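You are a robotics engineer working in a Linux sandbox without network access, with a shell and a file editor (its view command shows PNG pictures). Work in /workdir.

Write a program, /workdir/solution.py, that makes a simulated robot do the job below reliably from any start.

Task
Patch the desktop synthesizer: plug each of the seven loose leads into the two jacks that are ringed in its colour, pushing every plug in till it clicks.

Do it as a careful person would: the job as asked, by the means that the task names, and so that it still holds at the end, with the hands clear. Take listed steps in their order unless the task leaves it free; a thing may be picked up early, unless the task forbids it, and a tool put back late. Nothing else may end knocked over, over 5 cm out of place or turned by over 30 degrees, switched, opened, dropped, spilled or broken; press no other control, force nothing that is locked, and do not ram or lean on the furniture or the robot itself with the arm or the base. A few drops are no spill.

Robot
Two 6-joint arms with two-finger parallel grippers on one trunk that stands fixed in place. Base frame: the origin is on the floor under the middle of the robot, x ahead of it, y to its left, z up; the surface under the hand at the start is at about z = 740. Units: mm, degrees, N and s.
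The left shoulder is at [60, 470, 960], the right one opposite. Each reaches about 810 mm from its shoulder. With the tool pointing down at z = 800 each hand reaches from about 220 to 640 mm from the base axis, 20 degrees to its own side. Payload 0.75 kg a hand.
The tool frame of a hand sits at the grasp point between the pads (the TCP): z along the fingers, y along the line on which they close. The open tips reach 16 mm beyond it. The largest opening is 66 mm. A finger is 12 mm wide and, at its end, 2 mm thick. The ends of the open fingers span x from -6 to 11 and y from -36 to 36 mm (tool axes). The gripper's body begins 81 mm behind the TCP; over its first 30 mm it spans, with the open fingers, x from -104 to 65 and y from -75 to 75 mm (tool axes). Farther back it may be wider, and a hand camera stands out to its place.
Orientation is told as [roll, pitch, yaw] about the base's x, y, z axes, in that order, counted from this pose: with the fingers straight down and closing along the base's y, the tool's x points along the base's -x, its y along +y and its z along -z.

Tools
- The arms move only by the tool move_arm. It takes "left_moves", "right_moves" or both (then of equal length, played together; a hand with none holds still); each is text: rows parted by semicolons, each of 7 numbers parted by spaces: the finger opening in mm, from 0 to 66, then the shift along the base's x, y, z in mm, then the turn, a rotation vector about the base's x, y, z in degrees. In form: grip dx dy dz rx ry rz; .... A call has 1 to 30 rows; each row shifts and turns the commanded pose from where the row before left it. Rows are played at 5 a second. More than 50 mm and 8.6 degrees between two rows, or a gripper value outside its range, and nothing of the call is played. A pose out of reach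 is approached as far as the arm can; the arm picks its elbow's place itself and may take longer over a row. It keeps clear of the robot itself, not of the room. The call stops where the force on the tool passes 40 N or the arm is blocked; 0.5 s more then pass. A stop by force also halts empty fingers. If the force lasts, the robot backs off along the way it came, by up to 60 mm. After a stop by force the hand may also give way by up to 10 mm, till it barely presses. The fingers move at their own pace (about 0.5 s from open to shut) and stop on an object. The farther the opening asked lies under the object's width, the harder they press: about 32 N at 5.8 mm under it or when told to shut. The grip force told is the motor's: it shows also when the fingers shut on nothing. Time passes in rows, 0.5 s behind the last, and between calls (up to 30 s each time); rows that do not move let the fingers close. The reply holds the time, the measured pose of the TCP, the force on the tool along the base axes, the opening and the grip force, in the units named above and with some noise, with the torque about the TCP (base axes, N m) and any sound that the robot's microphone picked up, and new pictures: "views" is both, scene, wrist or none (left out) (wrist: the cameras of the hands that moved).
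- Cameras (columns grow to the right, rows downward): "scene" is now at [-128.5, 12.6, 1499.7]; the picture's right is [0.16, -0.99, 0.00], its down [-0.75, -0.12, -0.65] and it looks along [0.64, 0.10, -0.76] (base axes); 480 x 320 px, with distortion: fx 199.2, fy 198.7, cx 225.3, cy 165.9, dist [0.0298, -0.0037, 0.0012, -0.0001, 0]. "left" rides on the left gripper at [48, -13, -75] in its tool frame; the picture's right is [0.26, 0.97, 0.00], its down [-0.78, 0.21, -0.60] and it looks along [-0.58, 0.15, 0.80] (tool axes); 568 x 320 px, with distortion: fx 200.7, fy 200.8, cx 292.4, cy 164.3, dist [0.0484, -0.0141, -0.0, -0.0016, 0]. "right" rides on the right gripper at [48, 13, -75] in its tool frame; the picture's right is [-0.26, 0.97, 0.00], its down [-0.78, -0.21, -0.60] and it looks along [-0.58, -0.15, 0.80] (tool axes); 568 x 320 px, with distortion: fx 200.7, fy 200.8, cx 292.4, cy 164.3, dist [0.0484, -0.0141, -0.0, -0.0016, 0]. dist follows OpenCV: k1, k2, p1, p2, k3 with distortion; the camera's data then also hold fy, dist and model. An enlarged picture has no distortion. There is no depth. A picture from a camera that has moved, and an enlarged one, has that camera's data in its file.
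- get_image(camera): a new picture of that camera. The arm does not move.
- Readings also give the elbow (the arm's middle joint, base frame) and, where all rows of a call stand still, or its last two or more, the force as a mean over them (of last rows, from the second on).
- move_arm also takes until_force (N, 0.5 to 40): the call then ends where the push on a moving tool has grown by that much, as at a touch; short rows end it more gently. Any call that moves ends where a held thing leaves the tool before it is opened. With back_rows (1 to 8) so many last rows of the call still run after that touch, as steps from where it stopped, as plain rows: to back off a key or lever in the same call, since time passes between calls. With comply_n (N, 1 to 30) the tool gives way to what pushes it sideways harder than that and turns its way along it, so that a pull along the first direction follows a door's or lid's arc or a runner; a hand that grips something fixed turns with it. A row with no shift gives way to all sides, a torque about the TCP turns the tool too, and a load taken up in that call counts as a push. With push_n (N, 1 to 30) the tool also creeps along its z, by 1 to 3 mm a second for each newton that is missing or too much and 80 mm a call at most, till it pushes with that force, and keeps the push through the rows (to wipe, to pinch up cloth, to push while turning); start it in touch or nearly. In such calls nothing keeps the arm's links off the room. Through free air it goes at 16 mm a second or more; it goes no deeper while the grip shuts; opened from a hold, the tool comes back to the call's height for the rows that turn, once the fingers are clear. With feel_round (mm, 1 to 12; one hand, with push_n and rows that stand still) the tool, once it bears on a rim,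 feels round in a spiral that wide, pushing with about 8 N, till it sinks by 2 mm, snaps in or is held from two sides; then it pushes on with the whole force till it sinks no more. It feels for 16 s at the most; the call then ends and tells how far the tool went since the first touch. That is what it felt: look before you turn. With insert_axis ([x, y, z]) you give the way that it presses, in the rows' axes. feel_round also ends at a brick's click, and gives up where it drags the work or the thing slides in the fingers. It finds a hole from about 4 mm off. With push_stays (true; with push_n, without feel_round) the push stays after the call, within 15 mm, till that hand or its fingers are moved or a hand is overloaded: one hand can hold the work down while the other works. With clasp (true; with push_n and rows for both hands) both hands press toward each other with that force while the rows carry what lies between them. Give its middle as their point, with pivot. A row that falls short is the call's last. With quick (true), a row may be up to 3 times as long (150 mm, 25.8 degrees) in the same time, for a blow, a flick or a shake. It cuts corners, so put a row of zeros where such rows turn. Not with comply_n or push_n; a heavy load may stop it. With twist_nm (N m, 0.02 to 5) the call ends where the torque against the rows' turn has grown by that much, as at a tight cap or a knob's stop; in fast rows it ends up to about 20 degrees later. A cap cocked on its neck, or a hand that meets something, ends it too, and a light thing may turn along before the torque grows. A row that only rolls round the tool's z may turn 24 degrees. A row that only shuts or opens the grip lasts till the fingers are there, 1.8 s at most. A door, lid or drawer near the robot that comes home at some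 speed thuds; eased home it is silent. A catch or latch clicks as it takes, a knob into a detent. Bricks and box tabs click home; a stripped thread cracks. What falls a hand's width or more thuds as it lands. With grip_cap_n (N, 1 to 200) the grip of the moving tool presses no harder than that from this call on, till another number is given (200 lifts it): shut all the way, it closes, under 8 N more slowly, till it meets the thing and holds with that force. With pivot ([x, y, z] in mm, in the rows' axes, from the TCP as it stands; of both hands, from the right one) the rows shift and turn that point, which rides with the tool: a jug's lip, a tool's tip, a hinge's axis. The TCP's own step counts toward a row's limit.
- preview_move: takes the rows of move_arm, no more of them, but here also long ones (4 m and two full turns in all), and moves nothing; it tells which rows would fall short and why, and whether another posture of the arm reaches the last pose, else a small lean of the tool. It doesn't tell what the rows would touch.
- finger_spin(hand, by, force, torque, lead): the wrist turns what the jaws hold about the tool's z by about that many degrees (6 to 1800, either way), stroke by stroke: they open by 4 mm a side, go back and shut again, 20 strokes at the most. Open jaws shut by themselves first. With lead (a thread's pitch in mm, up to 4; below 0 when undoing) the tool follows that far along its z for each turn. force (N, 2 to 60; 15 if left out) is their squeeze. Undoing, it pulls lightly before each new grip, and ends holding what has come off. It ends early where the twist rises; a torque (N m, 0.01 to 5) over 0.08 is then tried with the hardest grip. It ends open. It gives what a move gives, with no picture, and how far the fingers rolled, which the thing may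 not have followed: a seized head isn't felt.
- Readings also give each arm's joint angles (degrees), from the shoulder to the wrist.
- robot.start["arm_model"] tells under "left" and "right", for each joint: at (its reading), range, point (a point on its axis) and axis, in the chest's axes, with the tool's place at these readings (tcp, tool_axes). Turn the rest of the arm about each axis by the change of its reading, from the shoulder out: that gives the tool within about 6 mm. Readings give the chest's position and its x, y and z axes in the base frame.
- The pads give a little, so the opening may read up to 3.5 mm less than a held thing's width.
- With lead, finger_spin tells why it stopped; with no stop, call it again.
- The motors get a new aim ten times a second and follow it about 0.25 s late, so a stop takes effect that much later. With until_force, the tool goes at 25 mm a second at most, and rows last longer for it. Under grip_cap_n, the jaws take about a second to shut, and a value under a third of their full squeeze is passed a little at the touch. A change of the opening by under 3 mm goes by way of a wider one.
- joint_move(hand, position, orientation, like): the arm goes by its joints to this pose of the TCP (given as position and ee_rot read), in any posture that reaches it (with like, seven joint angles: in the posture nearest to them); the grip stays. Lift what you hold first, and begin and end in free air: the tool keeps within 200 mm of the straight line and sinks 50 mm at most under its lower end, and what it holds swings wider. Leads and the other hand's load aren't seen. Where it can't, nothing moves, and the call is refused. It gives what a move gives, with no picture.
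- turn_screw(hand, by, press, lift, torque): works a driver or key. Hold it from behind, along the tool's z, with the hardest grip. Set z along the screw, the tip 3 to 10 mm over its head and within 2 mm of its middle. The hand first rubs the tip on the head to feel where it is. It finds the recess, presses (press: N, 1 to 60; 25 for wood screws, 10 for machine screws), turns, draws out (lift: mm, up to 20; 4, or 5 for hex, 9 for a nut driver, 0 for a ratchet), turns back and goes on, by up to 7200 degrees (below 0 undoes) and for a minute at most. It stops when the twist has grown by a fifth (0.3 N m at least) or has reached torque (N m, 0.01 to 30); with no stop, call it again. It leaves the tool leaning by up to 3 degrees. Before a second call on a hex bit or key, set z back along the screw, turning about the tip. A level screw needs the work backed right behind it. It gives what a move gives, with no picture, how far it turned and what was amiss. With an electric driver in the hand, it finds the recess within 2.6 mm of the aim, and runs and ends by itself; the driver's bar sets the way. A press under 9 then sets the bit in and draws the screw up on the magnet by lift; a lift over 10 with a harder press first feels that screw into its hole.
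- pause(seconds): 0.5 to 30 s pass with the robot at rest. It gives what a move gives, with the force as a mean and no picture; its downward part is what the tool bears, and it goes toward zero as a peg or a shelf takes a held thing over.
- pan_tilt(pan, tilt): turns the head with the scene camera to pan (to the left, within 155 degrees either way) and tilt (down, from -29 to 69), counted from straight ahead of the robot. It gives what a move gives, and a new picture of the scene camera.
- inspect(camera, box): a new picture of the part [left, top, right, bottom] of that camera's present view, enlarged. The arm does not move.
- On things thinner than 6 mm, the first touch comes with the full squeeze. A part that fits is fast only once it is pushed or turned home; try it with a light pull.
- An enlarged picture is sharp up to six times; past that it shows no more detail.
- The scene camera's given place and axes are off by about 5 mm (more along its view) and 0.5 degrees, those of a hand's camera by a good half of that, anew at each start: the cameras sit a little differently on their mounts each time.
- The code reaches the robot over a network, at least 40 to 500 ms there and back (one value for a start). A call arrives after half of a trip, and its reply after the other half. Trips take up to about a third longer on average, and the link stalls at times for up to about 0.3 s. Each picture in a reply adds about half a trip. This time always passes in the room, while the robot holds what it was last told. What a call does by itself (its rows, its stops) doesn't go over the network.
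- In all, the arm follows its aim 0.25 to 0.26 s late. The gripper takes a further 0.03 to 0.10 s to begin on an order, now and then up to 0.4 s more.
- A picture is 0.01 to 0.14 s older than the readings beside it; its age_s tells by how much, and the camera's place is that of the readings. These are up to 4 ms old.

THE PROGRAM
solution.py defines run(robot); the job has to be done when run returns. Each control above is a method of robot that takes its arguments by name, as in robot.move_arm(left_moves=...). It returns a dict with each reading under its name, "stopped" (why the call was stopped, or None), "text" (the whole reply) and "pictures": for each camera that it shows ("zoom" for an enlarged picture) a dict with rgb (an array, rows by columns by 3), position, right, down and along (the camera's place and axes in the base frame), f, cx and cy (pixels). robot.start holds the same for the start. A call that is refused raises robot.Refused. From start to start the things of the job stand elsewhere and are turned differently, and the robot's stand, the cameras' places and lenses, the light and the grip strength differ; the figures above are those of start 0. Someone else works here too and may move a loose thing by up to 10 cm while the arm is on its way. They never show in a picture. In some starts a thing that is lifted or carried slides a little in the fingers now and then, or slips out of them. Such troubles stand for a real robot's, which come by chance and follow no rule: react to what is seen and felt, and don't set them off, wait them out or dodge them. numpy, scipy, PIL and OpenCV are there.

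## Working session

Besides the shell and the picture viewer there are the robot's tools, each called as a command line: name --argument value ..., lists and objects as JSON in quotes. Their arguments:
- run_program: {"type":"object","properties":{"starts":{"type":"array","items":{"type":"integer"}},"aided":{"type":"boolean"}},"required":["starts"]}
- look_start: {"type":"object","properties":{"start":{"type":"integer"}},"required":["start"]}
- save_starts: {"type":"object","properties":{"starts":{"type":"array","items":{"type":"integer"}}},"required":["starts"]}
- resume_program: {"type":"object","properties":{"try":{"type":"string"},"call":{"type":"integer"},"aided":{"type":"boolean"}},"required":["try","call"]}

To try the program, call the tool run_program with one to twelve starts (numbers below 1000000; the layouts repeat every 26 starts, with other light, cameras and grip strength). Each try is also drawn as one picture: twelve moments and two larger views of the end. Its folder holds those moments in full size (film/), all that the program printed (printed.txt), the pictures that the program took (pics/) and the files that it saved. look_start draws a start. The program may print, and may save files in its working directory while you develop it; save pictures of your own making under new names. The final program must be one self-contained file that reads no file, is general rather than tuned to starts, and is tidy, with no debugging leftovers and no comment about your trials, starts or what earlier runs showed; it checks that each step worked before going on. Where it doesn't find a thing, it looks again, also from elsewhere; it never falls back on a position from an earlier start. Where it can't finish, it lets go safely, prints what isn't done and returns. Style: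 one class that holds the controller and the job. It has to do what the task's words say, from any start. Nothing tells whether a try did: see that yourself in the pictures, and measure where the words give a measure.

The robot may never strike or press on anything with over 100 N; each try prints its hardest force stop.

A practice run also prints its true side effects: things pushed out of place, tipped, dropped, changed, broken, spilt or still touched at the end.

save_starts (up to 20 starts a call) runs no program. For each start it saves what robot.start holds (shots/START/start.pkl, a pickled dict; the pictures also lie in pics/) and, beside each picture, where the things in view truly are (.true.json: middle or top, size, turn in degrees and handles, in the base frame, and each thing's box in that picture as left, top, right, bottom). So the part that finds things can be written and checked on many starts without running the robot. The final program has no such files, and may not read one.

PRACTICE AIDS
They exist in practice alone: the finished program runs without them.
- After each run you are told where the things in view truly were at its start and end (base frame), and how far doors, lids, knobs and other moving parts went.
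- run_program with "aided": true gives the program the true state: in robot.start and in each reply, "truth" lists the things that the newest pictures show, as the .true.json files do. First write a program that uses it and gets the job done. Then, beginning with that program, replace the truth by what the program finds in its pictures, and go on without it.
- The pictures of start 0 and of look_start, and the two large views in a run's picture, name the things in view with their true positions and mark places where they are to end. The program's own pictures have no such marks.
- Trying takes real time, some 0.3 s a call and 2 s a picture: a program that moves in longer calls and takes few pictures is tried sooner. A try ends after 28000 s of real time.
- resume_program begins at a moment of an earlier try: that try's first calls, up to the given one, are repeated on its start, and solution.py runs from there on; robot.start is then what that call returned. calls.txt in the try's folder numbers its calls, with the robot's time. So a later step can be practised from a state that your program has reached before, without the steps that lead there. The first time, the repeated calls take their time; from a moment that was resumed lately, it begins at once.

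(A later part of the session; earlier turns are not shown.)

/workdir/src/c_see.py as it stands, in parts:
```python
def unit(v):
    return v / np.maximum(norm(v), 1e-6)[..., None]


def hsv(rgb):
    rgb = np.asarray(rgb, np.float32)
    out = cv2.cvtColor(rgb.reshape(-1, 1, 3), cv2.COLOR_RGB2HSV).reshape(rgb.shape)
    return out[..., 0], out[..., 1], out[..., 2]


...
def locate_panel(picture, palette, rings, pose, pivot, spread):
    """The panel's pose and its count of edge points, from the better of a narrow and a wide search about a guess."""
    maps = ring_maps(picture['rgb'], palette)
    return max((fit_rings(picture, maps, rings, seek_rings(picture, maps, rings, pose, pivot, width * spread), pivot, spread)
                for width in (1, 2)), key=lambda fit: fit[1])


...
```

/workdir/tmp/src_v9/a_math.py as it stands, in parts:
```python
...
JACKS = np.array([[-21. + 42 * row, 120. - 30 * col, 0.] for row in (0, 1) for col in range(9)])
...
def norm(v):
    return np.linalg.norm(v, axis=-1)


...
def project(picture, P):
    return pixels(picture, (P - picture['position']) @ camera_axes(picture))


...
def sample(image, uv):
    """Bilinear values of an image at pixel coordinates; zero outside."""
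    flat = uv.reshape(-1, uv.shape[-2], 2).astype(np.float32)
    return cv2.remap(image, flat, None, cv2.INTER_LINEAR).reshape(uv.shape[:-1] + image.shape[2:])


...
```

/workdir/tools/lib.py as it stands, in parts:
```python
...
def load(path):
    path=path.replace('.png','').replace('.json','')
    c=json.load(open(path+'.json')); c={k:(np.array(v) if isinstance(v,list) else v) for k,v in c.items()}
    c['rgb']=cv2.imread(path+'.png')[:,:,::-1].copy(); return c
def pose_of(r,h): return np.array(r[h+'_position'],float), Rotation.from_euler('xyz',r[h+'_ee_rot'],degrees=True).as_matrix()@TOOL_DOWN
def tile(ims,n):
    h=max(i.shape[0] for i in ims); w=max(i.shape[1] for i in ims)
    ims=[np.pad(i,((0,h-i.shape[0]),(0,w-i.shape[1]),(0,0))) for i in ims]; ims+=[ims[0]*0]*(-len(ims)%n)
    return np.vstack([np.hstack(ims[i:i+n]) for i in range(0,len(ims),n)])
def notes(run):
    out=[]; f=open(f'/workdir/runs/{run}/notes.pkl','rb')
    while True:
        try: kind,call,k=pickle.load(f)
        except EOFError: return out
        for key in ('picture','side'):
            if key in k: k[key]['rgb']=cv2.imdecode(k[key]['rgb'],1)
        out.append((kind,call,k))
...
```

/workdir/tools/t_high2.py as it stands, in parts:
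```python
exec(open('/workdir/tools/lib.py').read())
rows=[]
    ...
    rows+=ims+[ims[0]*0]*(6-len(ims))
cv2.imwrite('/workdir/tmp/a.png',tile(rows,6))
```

run_program --starts '[152,153,154,155,156,157,158,159,160,161,162,163]'

```text
start 152: the program ran to its end; ended at 862 s after 626 calls; force stops 1, the hardest at 40 N; side effects: none; picture: runs/041_start152/film.png
truly, at the start (base frame, mm): red bay lead middle [382.0, -404.0, 744.0]; red jack plug middle [311.0, -460.0, 745.0], turned 168.0 degrees; red jack plug middle [294.0, -423.0, 745.0], turned -179.0 degrees; yellow bay lead middle [383.0, 381.0, 749.0]; yellow jack plug middle [471.0, 364.0, 745.0], turned -58.0 degrees; yellow jack plug middle [455.0, 328.0, 745.0], turned -55.0 degrees; green bay lead middle [379.0, -167.0, 743.0]; green jack plug middle [298.0, -206.0, 745.0], turned 175.0 degrees; green jack plug middle [289.0, -167.0, 745.0], turned 179.0 degrees; blue bay lead middle [271.0, -46.0, 744.0]; blue jack plug middle [251.0, 42.0, 745.0], turned 52.0 degrees; blue jack plug middle [291.0, 42.0, 745.0], turned 65.0 degrees; purple bay lead middle [308.0, 282.0, 743.0]; purple jack plug middle [398.0, 276.0, 745.0], turned -39.0 degrees; purple jack plug middle [386.0, 237.0, 745.0], turned -27.0 degrees; orange bay lead middle [363.0, 418.0, 750.0]
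truly, at the end (base frame, mm): red bay lead middle [384.0, 144.0, 805.0]; yellow bay lead middle [399.0, 79.0, 804.0]; yellow jack plug middle [406.0, 134.0, 792.0], turned -24.0 degrees; yellow jack plug middle [416.0, 44.0, 792.0], turned -66.0 degrees; green bay lead middle [378.0, 35.0, 822.0]; green jack plug middle [377.0, 9.0, 792.0], turned 51.0 degrees; blue bay lead middle [399.0, 43.0, 801.0]; purple bay lead middle [400.0, -33.0, 804.0]; purple jack plug middle [381.0, -20.0, 792.0], turned -44.0 degrees; purple jack plug middle [426.0, -45.0, 792.0], turned -75.0 degrees; orange bay lead middle [395.0, 51.0, 803.0]; orange jack plug middle [422.0, -16.0, 792.0], turned -121.0 degrees; orange jack plug middle [412.0, 74.0, 792.0], turned -83.0 degrees; white bay lead middle [399.0, -95.0, 804.0]; white jack plug middle [388.0, -80.0, 791.0], turned 85.0 degrees; white jack plug middle [429.0, -75.0, 792.0], turned 80.0 degrees
red lead: the hand is held back
All seven leads are plugged in.
 626 == end t=861.7 real=1648 seated=[0, 1, 3, 5, 6, 8, 10, 11, 12, 13, 14, 15, 16, 17]

start 153: the program ran to its end; ended at 1038 s after 756 calls; force stops 1, the hardest at 44 N; side effects: none; picture: runs/041_start153/film.png
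truly, at the start (base frame, mm): red bay lead middle [453.0, -446.0, 744.0]; red jack plug middle [368.0, -475.0, 745.0], turned 149.0 degrees; red jack plug middle [363.0, -435.0, 745.0], turned 162.0 degrees; yellow bay lead middle [247.0, 344.0, 748.0]; yellow jack plug middle [336.0, 358.0, 745.0], turned -42.0 degrees; yellow jack plug middle [332.0, 318.0, 745.0], turned -47.0 degrees; green bay lead middle [442.0, -262.0, 750.0]; green jack plug middle [354.0, -282.0, 745.0], turned 147.0 degrees; green jack plug middle [356.0, -242.0, 745.0], turned 148.0 degrees; blue bay lead middle [267.0, -79.0, 744.0]; blue jack plug middle [256.0, 10.0, 745.0], turned 46.0 degrees; blue jack plug middle [296.0, 6.0, 745.0], turned 60.0 degrees; purple bay lead middle [385.0, 285.0, 743.0]; purple jack plug middle [473.0, 303.0, 745.0], turned -24.0 degrees; purple jack plug middle [473.0, 263.0, 745.0], turned -10.0 degrees; orange bay lead middle [287.0, 468.0, 751.0]
truly, at the end (base frame, mm): red bay lead middle [365.0, 67.0, 802.0]; yellow bay lead middle [391.0, 33.0, 809.0]; yellow jack plug middle [413.0, -19.0, 792.0], turned 167.0 degrees; yellow jack plug middle [405.0, 70.0, 792.0], turned -9.0 degrees; green bay lead middle [363.0, 13.0, 807.0]; green jack plug middle [374.0, -53.0, 792.0], turned 24.0 degrees; green jack plug middle [363.0, 66.0, 792.0], turned 42.0 degrees; blue bay lead middle [390.0, -1.0, 802.0]; blue jack plug middle [369.0, 7.0, 792.0], turned -147.0 degrees; blue jack plug middle [416.0, -49.0, 792.0], turned 64.0 degrees; purple bay lead middle [396.0, -93.0, 807.0]; purple jack plug middle [377.0, -83.0, 792.0], turned -45.0 degrees; purple jack plug middle [421.0, -109.0, 792.0], turned -101.0 degrees; orange bay lead middle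 [426.0, -24.0, 816.0]; orange jack plug middle [419.0, -79.0, 792.0], turned 21.0 degrees; orange jack plug middle [410.0, 10.0, 792.0], turned -80.0 degrees
All seven leads are plugged in.
 756 == end t=1036.2 real=1887 seated=[0, 1, 3, 5, 6, 8, 10, 11, 12, 13, 14, 15, 16, 17]

start 154: the program ran to its end; ended at 992 s after 729 calls; force stops 2, the hardest at 40 N; side effects: none; picture: runs/041_start154/film.png
truly, at the start (base frame, mm): red bay lead middle [473.0, -414.0, 744.0]; red jack plug middle [383.0, -420.0, 745.0], turned 134.0 degrees; red jack plug middle [390.0, -381.0, 745.0], turned 147.0 degrees; yellow bay lead middle [451.0, 386.0, 750.0]; yellow jack plug middle [540.0, 388.0, 745.0], turned -18.0 degrees; green bay lead middle [412.0, -178.0, 750.0]; green jack plug middle [324.0, -195.0, 745.0], turned 145.0 degrees; green jack plug middle [326.0, -155.0, 745.0], turned 146.0 degrees; blue bay lead middle [319.0, -33.0, 744.0]; blue jack plug middle [321.0, 56.0, 745.0], turned 38.0 degrees; blue jack plug middle [360.0, 46.0, 745.0], turned 51.0 degrees; purple bay lead middle [370.0, 269.0, 743.0]; purple jack plug middle [436.0, 329.0, 745.0], turned 7.0 degrees; purple jack plug middle [456.0, 295.0, 745.0], turned 20.0 degrees; orange bay lead middle [299.0, 500.0, 749.0]; orange jack plug middle [385.0, 476.0, 745.0], turned -61.0 degrees
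truly, at the end (base frame, mm): red bay lead middle [484.0, 224.0, 808.0]; red jack plug middle [447.0, 221.0, 792.0], turned 32.0 degrees; yellow bay lead middle [481.0, 148.0, 813.0]; yellow jack plug middle [480.0, 98.0, 794.0], turned -78.0 degrees; green bay lead middle [436.0, 100.0, 817.0]; green jack plug middle [445.0, 192.0, 792.0], turned 69.0 degrees; green jack plug middle [437.0, 72.0, 792.0], turned 102.0 degrees; blue bay lead middle [445.0, 88.0, 802.0]; blue jack plug middle [479.0, 69.0, 792.0], turned -20.0 degrees; blue jack plug middle [441.0, 132.0, 792.0], turned 136.0 degrees; purple bay lead middle [484.0, 53.0, 810.0]; purple jack plug middle [475.0, 9.0, 792.0], turned -57.0 degrees; purple jack plug middle [435.0, 42.0, 792.0], turned 155.0 degrees; orange bay lead middle [474.0, 106.0, 808.0]; orange jack plug middle [477.0, 39.0, 792.0], turned 72.0 degrees; orange jack plug middle [483.0, 129.0, 792.0], turned -34.0 degrees
orange lead: the fingers do not hold the plug
All seven leads are plugged in.
 729 == end t=987.8 real=1901 seated=[0, 1, 3, 5, 6, 8, 10, 11, 12, 13, 14, 15, 16, 17]

start 155: the program ran to its end; ended at 1038 s after 831 calls; force stops 4, the hardest at 44 N; side effects: none; picture: runs/041_start155/film.png
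truly, at the start (base frame, mm): red bay lead middle [412.0, -515.0, 744.0]; red jack plug middle [324.0, -537.0, 745.0], turned 144.0 degrees; red jack plug middle [324.0, -497.0, 745.0], turned 158.0 degrees; yellow bay lead middle [455.0, 161.0, 750.0]; yellow jack plug middle [534.0, 205.0, 745.0], turned -16.0 degrees; yellow jack plug middle [544.0, 166.0, 745.0], turned -15.0 degrees; green bay lead middle [430.0, -285.0, 750.0]; green jack plug middle [357.0, -337.0, 745.0], turned 170.0 degrees; green jack plug middle [342.0, -300.0, 745.0], turned 171.0 degrees; blue bay lead middle [310.0, -250.0, 744.0]; blue jack plug middle [329.0, -162.0, 745.0], turned 27.0 degrees; blue jack plug middle [366.0, -179.0, 745.0], turned 42.0 degrees; purple bay lead middle [290.0, 105.0, 742.0]; purple jack plug middle [365.0, 153.0, 745.0], turned 13.0 degrees; purple jack plug middle [380.0, 116.0, 745.0], turned 13.0 degrees; orange bay lead middle [312.0, 330.0, 750.0]
truly, at the end (base frame, mm): red bay lead middle [451.0, 3.0, 809.0]; yellow bay lead middle [467.0, -40.0, 803.0]; yellow jack plug middle [480.0, 13.0, 792.0], turned -60.0 degrees; yellow jack plug middle [485.0, -77.0, 792.0], turned -126.0 degrees; green bay lead middle [430.0, -56.0, 806.0]; green jack plug middle [445.0, -109.0, 792.0], turned 107.0 degrees; green jack plug middle [438.0, 11.0, 792.0], turned 1.0 degrees; blue bay lead middle [446.0, -95.0, 800.0]; blue jack plug middle [487.0, -107.0, 792.0], turned 7.0 degrees; blue jack plug middle [441.0, -49.0, 792.0], turned -128.0 degrees; purple bay lead middle [443.0, -165.0, 800.0]; purple jack plug middle [490.0, -166.0, 792.0], turned 89.0 degrees; purple jack plug middle [446.0, -139.0, 792.0], turned -158.0 degrees; orange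 bay lead middle [477.0, -66.0, 812.0]; orange jack plug middle [488.0, -136.0, 792.0], turned -166.0 degrees; orange jack plug middle [483.0, -47.0, 792.0], turned -100.0 degrees
white lead: stopped in row 13 (right hand): the held thing left the tool; the commanded pose is now the measur
green lead: stopped in row 3 (right hand): the force on the tool passed its limit at 40 N (the readings are fr
All seven leads are plugged in.
 831 == end t=1037.7 real=2061 seated=[0, 1, 3, 5, 6, 8, 10, 11, 12, 13, 14, 15, 16, 17]

start 156: the program ran to its end; ended at 1109 s after 754 calls; force stops 1, the hardest at 40 N; side effects: none; picture: runs/041_start156/film.png
truly, at the start (base frame, mm): red bay lead middle [565.0, -430.0, 743.0]; red jack plug middle [489.0, -483.0, 745.0], turned -162.0 degrees; red jack plug middle [479.0, -442.0, 745.0], turned -123.0 degrees; yellow bay lead middle [266.0, 320.0, 727.0]; yellow jack plug middle [347.0, 301.0, 745.0], turned -32.0 degrees; yellow jack plug middle [330.0, 264.0, 745.0], turned 157.0 degrees; green bay lead middle [554.0, -202.0, 743.0]; green jack plug middle [482.0, -256.0, 745.0], turned -172.0 degrees; green jack plug middle [466.0, -219.0, 745.0], turned -166.0 degrees; blue bay lead middle [296.0, -128.0, 744.0]; blue jack plug middle [310.0, -40.0, 745.0], turned 30.0 degrees; blue jack plug middle [347.0, -54.0, 745.0], turned 44.0 degrees; purple bay lead middle [440.0, 190.0, 743.0]; purple jack plug middle [510.0, 245.0, 745.0], turned 2.0 degrees; purple jack plug middle [527.0, 209.0, 745.0], turned 14.0 degrees; orange bay lead middle [300.0, 429.0, 749.0]
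truly, at the end (base frame, mm): red bay lead middle [430.0, 92.0, 809.0]; yellow bay lead middle [461.0, 62.0, 809.0]; yellow jack plug middle [463.0, -3.0, 792.0], turned 114.0 degrees; yellow jack plug middle [452.0, 86.0, 792.0], turned -65.0 degrees; green bay lead middle [425.0, -13.0, 820.0]; green jack plug middle [411.0, 80.0, 792.0], turned 103.0 degrees; green jack plug middle [425.0, -39.0, 792.0], turned 25.0 degrees; blue bay lead middle [446.0, -5.0, 803.0]; blue jack plug middle [418.0, 21.0, 792.0], turned 133.0 degrees; blue jack plug middle [467.0, -33.0, 792.0], turned 75.0 degrees; purple bay lead middle [447.0, -90.0, 807.0]; purple jack plug middle [429.0, -68.0, 792.0], turned -62.0 degrees; purple jack plug middle [475.0, -93.0, 792.0], turned -122.0 degrees; orange bay lead middle [471.0, 4.0, 818.0]; orange jack plug middle [471.0, -63.0, 792.0], turned 37.0 degrees; orange jack plug middle [460.0, 26.0, 792.0], turned -66.0 degrees
All seven leads are plugged in.
 754 == end t=1107.0 real=1992 seated=[0, 1, 3, 5, 6, 8, 10, 11, 12, 13, 14, 15, 16, 17]

start 157: the program ran to its end; ended at 831 s after 649 calls; force stops 1, the hardest at 40 N; side effects: none; picture: runs/041_start157/film.png
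truly, at the start (base frame, mm): red bay lead middle [436.0, -456.0, 744.0]; red jack plug middle [373.0, -521.0, 745.0], turned 176.0 degrees; red jack plug middle [351.0, -487.0, 745.0], turned -170.0 degrees; yellow bay lead middle [395.0, 304.0, 750.0]; yellow jack plug middle [484.0, 293.0, 745.0], turned -52.0 degrees; yellow jack plug middle [470.0, 255.0, 745.0], turned -50.0 degrees; green bay lead middle [479.0, -284.0, 750.0]; green jack plug middle [389.0, -281.0, 745.0], turned 132.0 degrees; green jack plug middle [400.0, -243.0, 745.0], turned 133.0 degrees; blue bay lead middle [253.0, -147.0, 744.0]; blue jack plug middle [270.0, -59.0, 745.0], turned 28.0 degrees; blue jack plug middle [307.0, -75.0, 745.0], turned 42.0 degrees; purple bay lead middle [331.0, 216.0, 743.0]; purple jack plug middle [420.0, 208.0, 745.0], turned -40.0 degrees; purple jack plug middle [408.0, 170.0, 745.0], turned -29.0 degrees; orange bay lead middle [270.0, 332.0, 750.0]
truly, at the end (base frame, mm): red bay lead middle [419.0, 14.0, 814.0]; yellow bay lead middle [431.0, -3.0, 803.0]; yellow jack plug middle [448.0, 47.0, 792.0], turned -7.0 degrees; yellow jack plug middle [446.0, -43.0, 792.0], turned -95.0 degrees; green bay lead middle [398.0, -5.0, 806.0]; green jack plug middle [406.0, 48.0, 792.0], turned 117.0 degrees; green jack plug middle [403.0, -72.0, 792.0], turned 78.0 degrees; blue bay lead middle [435.0, -25.0, 802.0]; blue jack plug middle [445.0, -73.0, 792.0], turned 102.0 degrees; purple bay lead middle [415.0, -120.0, 805.0]; purple jack plug middle [444.0, -133.0, 792.0], turned 49.0 degrees; purple jack plug middle [403.0, -102.0, 792.0], turned -30.0 degrees; orange bay lead middle [433.0, -46.0, 808.0]; orange jack plug middle [447.0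, -13.0, 794.0], turned -44.0 degrees; orange jack plug middle [445.0, -103.0, 792.0], turned -105.0 degrees; white bay lead middle [433.0, -178.0, 804.0]
All seven leads are plugged in.
 649 == end t=829.7 real=1624 seated=[0, 1, 3, 5, 6, 8, 10, 11, 12, 13, 14, 15, 16, 17]

start 158: the program ran to its end; ended at 937 s after 725 calls; force stops 2, the hardest at 50 N; side effects: none; picture: runs/041_start158/film.png
truly, at the start (base frame, mm): red bay lead middle [447.0, -423.0, 744.0]; red jack plug middle [362.0, -452.0, 745.0], turned 149.0 degrees; red jack plug middle [358.0, -412.0, 745.0], turned 162.0 degrees; yellow bay lead middle [282.0, 311.0, 747.0]; yellow jack plug middle [363.0, 351.0, 745.0], turned -24.0 degrees; yellow jack plug middle [372.0, 312.0, 745.0], turned -39.0 degrees; green bay lead middle [444.0, -195.0, 750.0]; green jack plug middle [355.0, -186.0, 745.0], turned 128.0 degrees; green jack plug middle [368.0, -148.0, 745.0], turned 130.0 degrees; blue bay lead middle [383.0, -6.0, 744.0]; blue jack plug middle [332.0, 68.0, 745.0], turned 74.0 degrees; blue jack plug middle [369.0, 83.0, 745.0], turned 88.0 degrees; purple bay lead middle [395.0, 217.0, 743.0]; purple jack plug middle [470.0, 267.0, 745.0], turned -1.0 degrees; purple jack plug middle [484.0, 230.0, 745.0], turned 11.0 degrees; orange bay lead middle [385.0, 349.0, 744.0]
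truly, at the end (base frame, mm): red bay lead middle [462.0, 73.0, 809.0]; yellow bay lead middle [479.0, 32.0, 806.0]; yellow jack plug middle [492.0, -10.0, 792.0], turned 70.0 degrees; yellow jack plug middle [488.0, 80.0, 792.0], turned 39.0 degrees; green bay lead middle [451.0, -16.0, 816.0]; green jack plug middle [451.0, -42.0, 792.0], turned 109.0 degrees; blue bay lead middle [462.0, -29.0, 804.0]; blue jack plug middle [449.0, 19.0, 792.0], turned 70.0 degrees; blue jack plug middle [493.0, -40.0, 792.0], turned 18.0 degrees; purple bay lead middle [465.0, -76.0, 805.0]; purple jack plug middle [452.0, -71.0, 792.0], turned -74.0 degrees; purple jack plug middle [496.0, -100.0, 792.0], turned 9.0 degrees; orange bay lead middle [479.0, -5.0, 810.0]; orange jack plug middle [494.0, -70.0, 792.0], turned 13.0 degrees; white bay lead middle [485.0, -154.0, 800.0]; white jack plug middle [455.0, -131.0, 792.0], turned 70.0 degrees
orange lead: the plug is not where it was seen
All seven leads are plugged in.
 725 == end t=935.9 real=1804 seated=[0, 1, 3, 5, 6, 8, 10, 11, 12, 13, 14, 15, 16, 17]

start 159: the program ran to its end; ended at 915 s after 695 calls; force stops 0; side effects: none; picture: runs/041_start159/film.png
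truly, at the start (base frame, mm): red bay lead middle [535.0, -437.0, 743.0]; red jack plug middle [444.0, -434.0, 746.0], turned -15.0 degrees; red jack plug middle [456.0, -392.0, 745.0], turned 151.0 degrees; yellow bay lead middle [310.0, 345.0, 750.0]; yellow jack plug middle [400.0, 345.0, 745.0], turned -46.0 degrees; yellow jack plug middle [391.0, 306.0, 745.0], turned -43.0 degrees; green bay lead middle [536.0, -307.0, 750.0]; green jack plug middle [449.0, -328.0, 745.0], turned 148.0 degrees; green jack plug middle [449.0, -288.0, 745.0], turned 150.0 degrees; blue bay lead middle [294.0, 31.0, 744.0]; blue jack plug middle [330.0, 113.0, 745.0], turned 16.0 degrees; blue jack plug middle [362.0, 90.0, 745.0], turned 29.0 degrees; purple bay lead middle [370.0, 207.0, 743.0]; purple jack plug middle [457.0, 228.0, 745.0], turned -21.0 degrees; purple jack plug middle [458.0, 188.0, 745.0], turned -9.0 degrees; orange bay lead middle [291.0, 458.0, 745.0]
truly, at the end (base frame, mm): red bay lead middle [459.0, 115.0, 808.0]; yellow bay lead middle [466.0, 34.0, 806.0]; yellow jack plug middle [479.0, 89.0, 792.0], turned -59.0 degrees; yellow jack plug middle [479.0, -1.0, 792.0], turned -133.0 degrees; green bay lead middle [436.0, 22.0, 808.0]; green jack plug middle [438.0, -32.0, 792.0], turned -3.0 degrees; blue bay lead middle [464.0, 25.0, 808.0]; blue jack plug middle [480.0, -31.0, 792.0], turned 22.0 degrees; blue jack plug middle [437.0, 29.0, 792.0], turned 117.0 degrees; purple bay lead middle [447.0, -75.0, 818.0]; purple jack plug middle [439.0, -61.0, 794.0], turned -60.0 degrees; purple jack plug middle [481.0, -91.0, 792.0], turned -86.0 degrees; orange bay lead middle [491.0, -26.0, 807.0]; orange jack plug middle [480.0, -61.0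, 792.0], turned 0.0 degrees; orange jack plug middle [479.0, 29.0, 792.0], turned -40.0 degrees; white bay lead middle [464.0, -127.0, 810.0]
red lead: the rings do not show clearly
All seven leads are plugged in.
 695 == end t=914.2 real=1691 seated=[0, 1, 3, 5, 6, 8, 10, 11, 12, 13, 14, 15, 16, 17]

start 160: the program ran to its end; ended at 1201 s after 818 calls; force stops 2, the hardest at 40 N; side effects: none; picture: runs/041_start160/film.png
truly, at the start (base frame, mm): red bay lead middle [451.0, -591.0, 744.0]; red jack plug middle [365.0, -565.0, 745.0], turned 113.0 degrees; red jack plug middle [385.0, -530.0, 745.0], turned 126.0 degrees; yellow bay lead middle [453.0, 257.0, 750.0]; yellow jack plug middle [542.0, 245.0, 745.0], turned -26.0 degrees; green bay lead middle [559.0, -357.0, 750.0]; green jack plug middle [474.0, -386.0, 745.0], turned 153.0 degrees; green jack plug middle [469.0, -347.0, 745.0], turned 56.0 degrees; blue bay lead middle [368.0, -116.0, 744.0]; purple bay lead middle [274.0, 136.0, 736.0]; purple jack plug middle [360.0, 149.0, 745.0], turned 3.0 degrees; purple jack plug middle [359.0, 109.0, 745.0], turned -6.0 degrees; orange bay lead middle [284.0, 280.0, 747.0]; orange jack plug middle [368.0, 312.0, 745.0], turned -28.0 degrees; orange jack plug middle [374.0, 264.0, 745.0], turned -48.0 degrees; white bay lead middle [434.0, -352.0, 743.0]
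truly, at the end (base frame, mm): red bay lead middle [464.0, 12.0, 805.0]; yellow bay lead middle [474.0, -38.0, 808.0]; yellow jack plug middle [484.0, -77.0, 792.0], turned -81.0 degrees; green bay lead middle [444.0, -72.0, 825.0]; green jack plug middle [439.0, -102.0, 792.0], turned 34.0 degrees; blue bay lead middle [450.0, -88.0, 804.0]; blue jack plug middle [480.0, -106.0, 792.0], turned 23.0 degrees; purple bay lead middle [452.0, -121.0, 815.0]; purple jack plug middle [435.0, -132.0, 792.0], turned -151.0 degrees; purple jack plug middle [474.0, -166.0, 792.0], turned -50.0 degrees; orange bay lead middle [469.0, -76.0, 804.0]; orange jack plug middle [477.0, -136.0, 792.0], turned 103.0 degrees; orange jack plug middle [487.0, -47.0, 792.0], turned -64.0 degrees; white bay lead middle [450.0, -217.0, 800.0]; white jack plug middle [429.0, -191.0, 792.0], turned 43.0 degrees; white jack plug middle [470.0, -196.0, 792.0], turned 65.0 degrees
purple lead: the fingers do not hold the plug
purple lead: the plug does not show clearly
All seven leads are plugged in.
 818 == end t=1198.1 real=2120 seated=[0, 1, 3, 5, 6, 8, 10, 11, 12, 13, 14, 15, 16, 17]

start 161: the program ran to its end; ended at 879 s after 694 calls; force stops 1, the hardest at 40 N; side effects: none; picture: runs/041_start161/film.png
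truly, at the start (base frame, mm): red bay lead middle [388.0, -447.0, 744.0]; red jack plug middle [312.0, -495.0, 745.0], turned 162.0 degrees; red jack plug middle [299.0, -457.0, 745.0], turned 176.0 degrees; yellow bay lead middle [404.0, 297.0, 751.0]; yellow jack plug middle [486.0, 332.0, 745.0], turned -22.0 degrees; yellow jack plug middle [492.0, 293.0, 745.0], turned -41.0 degrees; green bay lead middle [485.0, -210.0, 750.0]; green jack plug middle [415.0, -266.0, 745.0], turned 173.0 degrees; green jack plug middle [398.0, -230.0, 745.0], turned 174.0 degrees; blue bay lead middle [296.0, -73.0, 744.0]; blue jack plug middle [256.0, 7.0, 745.0], turned 66.0 degrees; blue jack plug middle [295.0, 17.0, 745.0], turned 79.0 degrees; purple bay lead middle [263.0, 182.0, 743.0]; purple jack plug middle [347.0, 213.0, 745.0], turned -6.0 degrees; purple jack plug middle [353.0, 174.0, 745.0], turned 4.0 degrees; orange bay lead middle [338.0, 253.0, 748.0]
truly, at the end (base frame, mm): red bay lead middle [387.0, 64.0, 805.0]; yellow bay lead middle [401.0, 18.0, 804.0]; yellow jack plug middle [410.0, -16.0, 794.0], turned 43.0 degrees; yellow jack plug middle [415.0, 73.0, 792.0], turned 77.0 degrees; green bay lead middle [370.0, 22.0, 808.0]; green jack plug middle [367.0, -44.0, 792.0], turned 41.0 degrees; green jack plug middle [373.0, 76.0, 792.0], turned 53.0 degrees; blue bay lead middle [398.0, -11.0, 802.0]; purple bay lead middle [377.0, -67.0, 809.0]; purple jack plug middle [365.0, -74.0, 792.0], turned -73.0 degrees; purple jack plug middle [405.0, -106.0, 792.0], turned -81.0 degrees; orange bay lead middle [391.0, -26.0, 804.0]; orange jack plug middle [412.0, 14.0, 794.0], turned -60.0 degrees; orange jack plug middle [407.0, -76.0, 792.0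], turned -162.0 degrees; white bay lead middle [372.0, -120.0, 809.0]; white jack plug middle [362.0, -134.0, 792.0], turned -118.0 degrees
All seven leads are plugged in.
 694 == end t=877.6 real=1643 seated=[0, 1, 3, 5, 6, 8, 10, 11, 12, 13, 14, 15, 16, 17]

start 162: the program ran to its end; ended at 1067 s after 702 calls; force stops 0; side effects: none; picture: runs/041_start162/film.png
truly, at the start (base frame, mm): red bay lead middle [469.0, -499.0, 744.0]; red jack plug middle [396.0, -550.0, 745.0], turned 166.0 degrees; red jack plug middle [380.0, -514.0, 745.0], turned -178.0 degrees; yellow bay lead middle [486.0, 223.0, 750.0]; yellow jack plug middle [575.0, 236.0, 745.0], turned -38.0 degrees; yellow jack plug middle [571.0, 196.0, 745.0], turned -36.0 degrees; green bay lead middle [474.0, -322.0, 750.0]; green jack plug middle [394.0, -364.0, 745.0], turned 162.0 degrees; green jack plug middle [385.0, -325.0, 745.0], turned 163.0 degrees; blue bay lead middle [372.0, -152.0, 744.0]; blue jack plug middle [351.0, -65.0, 745.0], turned 53.0 degrees; blue jack plug middle [391.0, -64.0, 745.0], turned 67.0 degrees; purple bay lead middle [469.0, 108.0, 743.0]; purple jack plug middle [558.0, 114.0, 745.0], turned -31.0 degrees; purple jack plug middle [553.0, 74.0, 745.0], turned -19.0 degrees; orange bay lead middle [455.0, 287.0, 751.0]
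truly, at the end (base frame, mm): red bay lead middle [474.0, -16.0, 809.0]; red jack plug middle [503.0, -54.0, 792.0], turned -11.0 degrees; yellow bay lead middle [513.0, -53.0, 810.0]; yellow jack plug middle [503.0, -24.0, 792.0], turned -34.0 degrees; yellow jack plug middle [503.0, -114.0, 792.0], turned -102.0 degrees; green bay lead middle [457.0, -110.0, 821.0]; green jack plug middle [461.0, -144.0, 792.0], turned 19.0 degrees; green jack plug middle [461.0, -24.0, 792.0], turned -179.0 degrees; blue bay lead middle [518.0, -103.0, 810.0]; blue jack plug middle [503.0, -144.0, 792.0], turned 3.0 degrees; blue jack plug middle [461.0, -84.0, 792.0], turned -65.0 degrees; purple bay lead middle [470.0, -204.0, 806.0]; purple jack plug middle [503.0, -204.0, 792.0], turned -21.0 degrees; purple jack plug middle [461.0, -174.0, 792.0], turned 46.0 degrees; orange bay lead middle [496.0, -105.0, 813.0]; orange jack plug middle [503.0, -174.0, 792.0], turned 153.0 degrees
blue lead: the plug has not clicked in
All seven leads are plugged in.
 702 == end t=1065.0 real=2053 seated=[0, 1, 3, 5, 6, 8, 10, 11, 12, 13, 14, 15, 16, 17]

start 163: the program ran to its end; ended at 967 s after 688 calls; force stops 3, the hardest at 49 N; side effects: none; picture: runs/041_start163/film.png
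truly, at the start (base frame, mm): red bay lead middle [432.0, -573.0, 744.0]; red jack plug middle [342.0, -564.0, 745.0], turned 124.0 degrees; red jack plug middle [355.0, -526.0, 745.0], turned 138.0 degrees; yellow bay lead middle [457.0, 243.0, 749.0]; yellow jack plug middle [533.0, 292.0, 745.0], turned -15.0 degrees; yellow jack plug middle [546.0, 254.0, 745.0], turned -13.0 degrees; green bay lead middle [518.0, -340.0, 750.0]; green jack plug middle [438.0, -381.0, 745.0], turned 161.0 degrees; green jack plug middle [429.0, -342.0, 745.0], turned 162.0 degrees; blue bay lead middle [324.0, -134.0, 744.0]; blue jack plug middle [305.0, -47.0, 745.0], turned 51.0 degrees; blue jack plug middle [345.0, -47.0, 745.0], turned 65.0 degrees; purple bay lead middle [358.0, 206.0, 743.0]; purple jack plug middle [439.0, 170.0, 745.0], turned -60.0 degrees; purple jack plug middle [416.0, 138.0, 745.0], turned -46.0 degrees; orange bay lead middle [342.0, 303.0, 751.0]
truly, at the end (base frame, mm): red bay lead middle [423.0, -11.0, 810.0]; yellow bay lead middle [452.0, -49.0, 816.0]; yellow jack plug middle [449.0, -26.0, 792.0], turned -29.0 degrees; yellow jack plug middle [457.0, -116.0, 792.0], turned -72.0 degrees; green bay lead middle [415.0, -118.0, 823.0]; green jack plug middle [407.0, -30.0, 792.0], turned 104.0 degrees; green jack plug middle [417.0, -150.0, 792.0], turned 37.0 degrees; blue bay lead middle [426.0, -134.0, 807.0]; blue jack plug middle [412.0, -90.0, 792.0], turned 108.0 degrees; blue jack plug middle [459.0, -146.0, 792.0], turned 26.0 degrees; purple bay lead middle [451.0, -195.0, 814.0]; purple jack plug middle [420.0, -179.0, 792.0], turned -93.0 degrees; purple jack plug middle [464.0, -206.0, 792.0], turned 20.0 degrees;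 orange bay lead middle [446.0, -107.0, 824.0]; orange jack plug middle [462.0, -176.0, 792.0], turned 106.0 degrees; white bay lead middle [449.0, -237.0, 809.0]
white lead: the fingers do not hold the plug
red lead: the plug has not clicked in
All seven leads are plugged in.
 688 == end t=966.4 real=1846 seated=[0, 1, 3, 5, 6, 8, 10, 11, 12, 13, 14, 15, 16, 17]
```

```bash
cd /workdir; ls runs/041_start152/film; python3 - <<'EOF'
import cv2
im=cv2.imread('runs/041_start152/film.png'); print(im.shape)
EOF
cat > tools/t_seat.py <<'EOF'
exec(open('/workdir/tools/lib.py').read())
out=[]
for run in sys.argv[1:]:
    for kind,call,k in notes(run):
        if kind!='seat': continue
        pic=k['picture']; pivot=k['panel'][1]+JACKS[k['jack']]@k['panel'][0].T
        pose,c=locate_panel(pic,k['palette'],k['rings'],k['panel'],pivot,np.repeat((3.,1.),3))
        out.append(dict(k,run=run,call=call,fit=pose,count=c))
pickle.dump(out,open(f'/workdir/tmp/seats_{sys.argv[1]}.pkl','wb'))
EOF
(python3 tools/t_seat.py 041_start15{2,3,4,5,6,7} & python3 tools/t_seat.py 041_start15{8,9} 041_start16{0,1,2,3}; wait); ls -la tmp/seats*
```

```text
00_0s.png
01_38s.png
02_63s.png
03_101s.png
04_146s.png
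05_206s.png
06_262s.png
07_369s.png
08_514s.png
09_668s.png
10_742s.png
11_862s.png
(1000, 1280, 3)
-rw-r--r-- 1 agent agent 46913025 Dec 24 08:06 tmp/seats_041_start152.pkl
-rw-r--r-- 1 agent agent 46913040 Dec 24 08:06 tmp/seats_041_start158.pkl
```

```bash
cd /workdir; cat > tools/t_seat2.py <<'EOF'
exec(open('/workdir/tools/lib.py').read())
S=[s for f in sys.argv[1:] for s in pickle.load(open(f,'rb'))]
ims=[]
for k in S:
    pic=k['picture']; pose=k['fit']; P=pose[1]+JACKS[k['jack']]@pose[0].T; uv=project(pic,P+2*pose[0][:,2])
    s=int(13*pic['f']/norm(P-pic['position']))
    im=cv2.resize(cv2.getRectSubPix(pic['rgb'][:,:,::-1].copy(),(2*s,2*s),tuple(uv)),(130,130),interpolation=cv2.INTER_AREA)[::-1,::-1].copy()
    cv2.putText(im,f"{k['run'][-3:]}:{k['jack']} {k['count']}",(2,11),0,0.4,(0,255,255)); ims.append(im)
cv2.imwrite('/workdir/tmp/a.png',tile(ims,14))
EOF
python3 tools/t_seat2.py tmp/seats_041_start152.pkl
```

```text
(no output)
```

View /workdir/tmp/a.png

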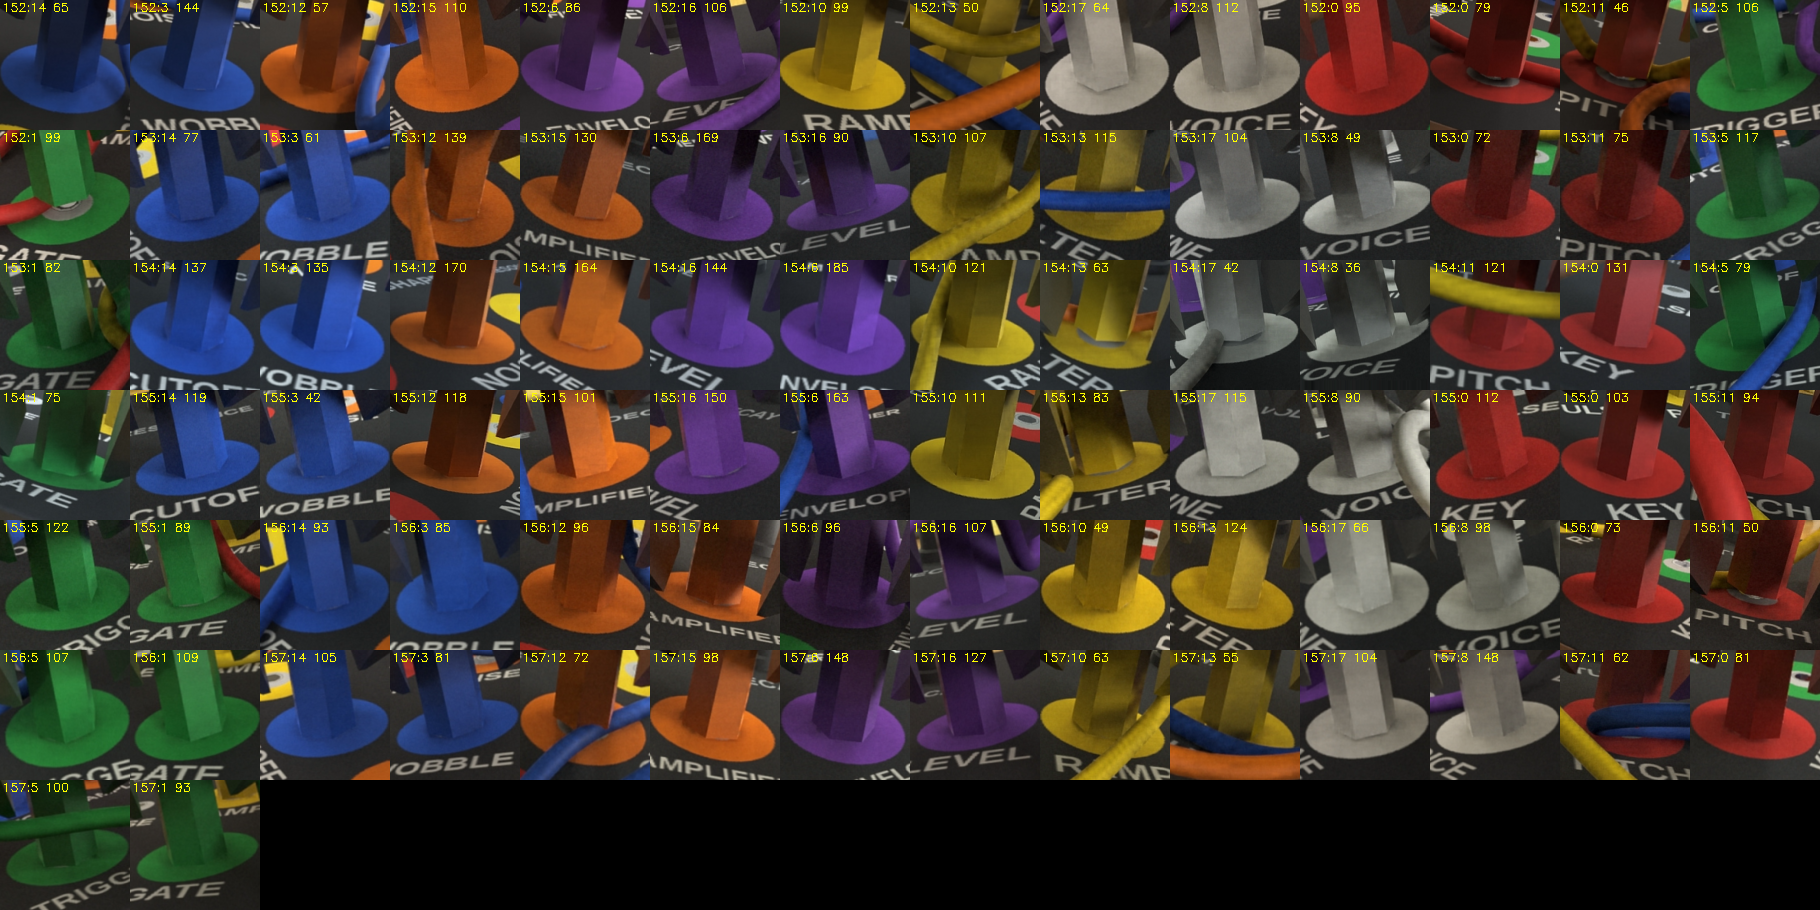

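```bash
cd /workdir; python3 tools/t_seat2.py tmp/seats_041_start158.pkl
```

```text
(no output)
```

View /workdir/tmp/a.png

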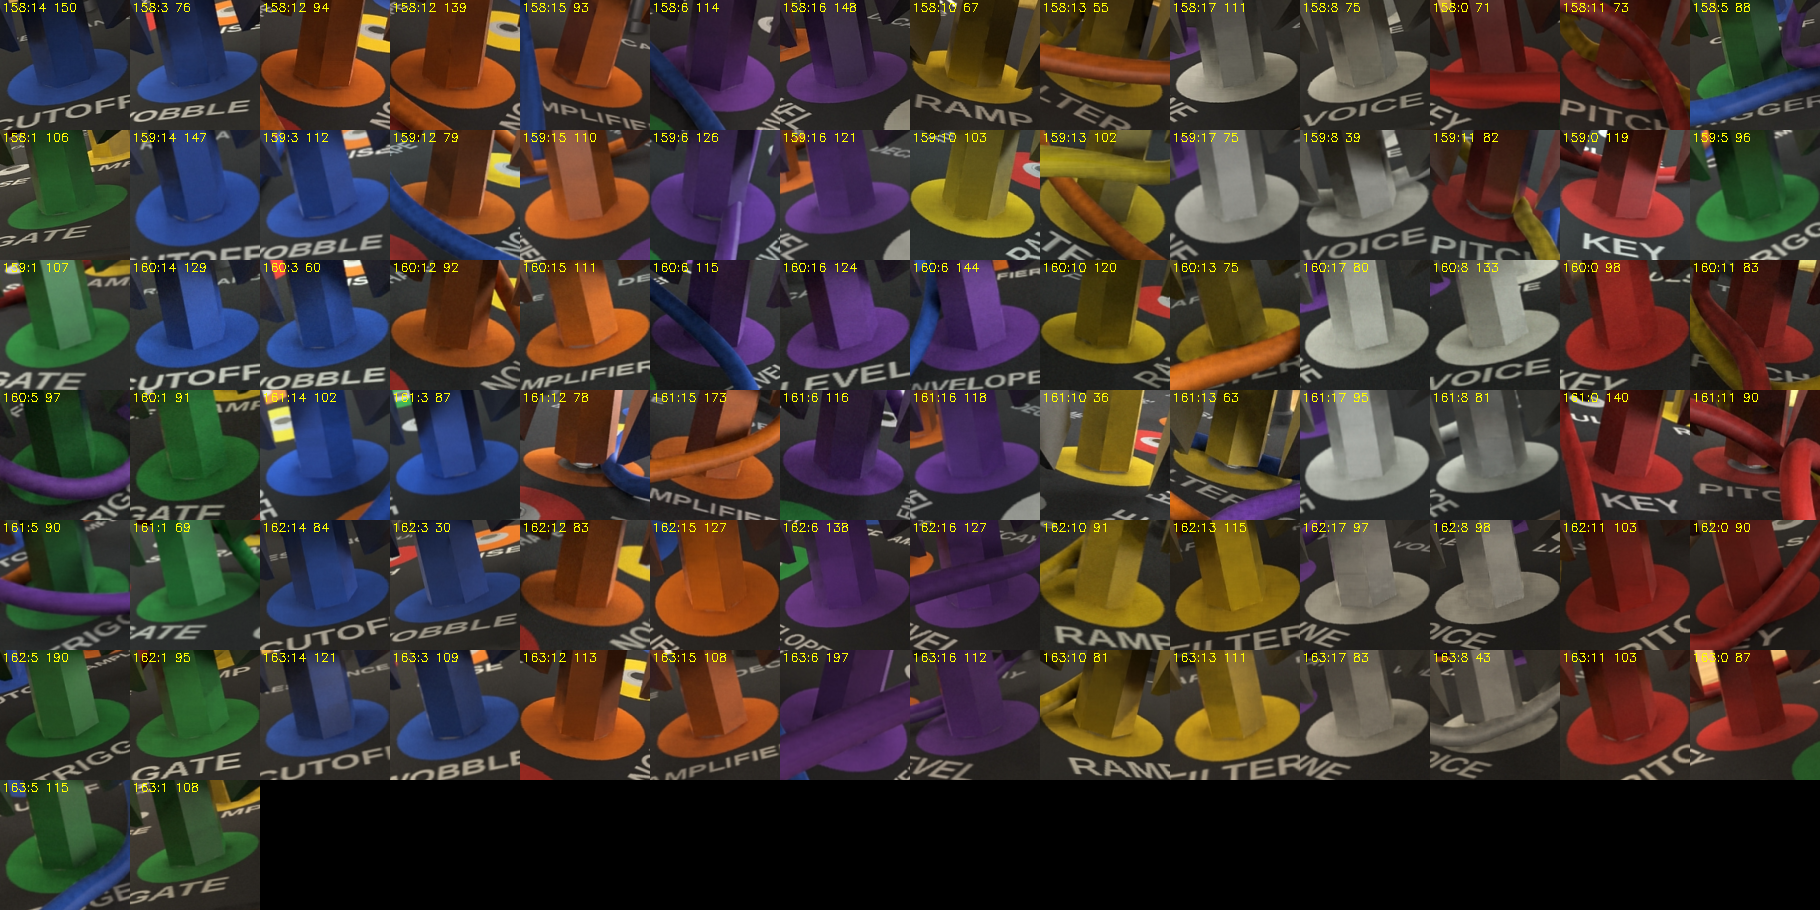

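```bash
cd /workdir; cat > tools/t_seat3.py <<'EOF'
exec(open('/workdir/tools/lib.py').read())
S=[s for f in sorted(glob.glob('/workdir/tmp/seats_*.pkl')) for s in pickle.load(open(f,'rb'))]
ims=[];rows=[]
for k in S:
    pic=k['picture']; pose=k['fit']; c=pose[1]+JACKS[k['jack']]@pose[0].T
    d=pic['position']-c; n=pose[0][:,2]; toward=unit(d-(d@n)*n); side=np.cross(n,toward)
    a,b=np.meshgrid(np.arange(-4,11,0.125),np.arange(-8,8,0.125),indexing='ij')
    P=c+a[...,None]*toward+b[...,None]*side
    v=sample(pic['rgb'].astype(np.float32),project(pic,P))
    h,s,val=hsv(cv2.GaussianBlur(v,(0,0),1.5)); own=hsv(k['palette'][k['name']])
    zone=(np.hypot(a,b)<4.8)&(a>1)&(abs(b)<4)
    grey=(s<0.5*own[1])
    elev=np.degrees(np.arcsin(unit(d)@n))
    im=np.clip(v,0,255).astype(np.uint8)[:,:,::-1].copy()
    cs,_=cv2.findContours(zone.astype(np.uint8),0,1); cv2.drawContours(im,cs,-1,(255,0,255),1)
    cv2.putText(im,f"{k['run'][-3:]}:{k['jack']} {grey[zone].mean():.2f} {elev:.0f}",(2,11),0,0.4,(0,255,255))
    rows.append((k['name']=='white',-grey[zone].mean(),len(ims))); ims.append(im)
rows.sort()
sel=[ims[r[2]] for r in rows if not r[0]][:28]+[ims[r[2]] for r in rows if r[0]]
cv2.imwrite('/workdir/tmp/a.png',cv2.resize(tile(sel,11),None,fx=1.25,fy=1.25))
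EOF
python3 tools/t_seat3.py
```

```text
(no output)
```

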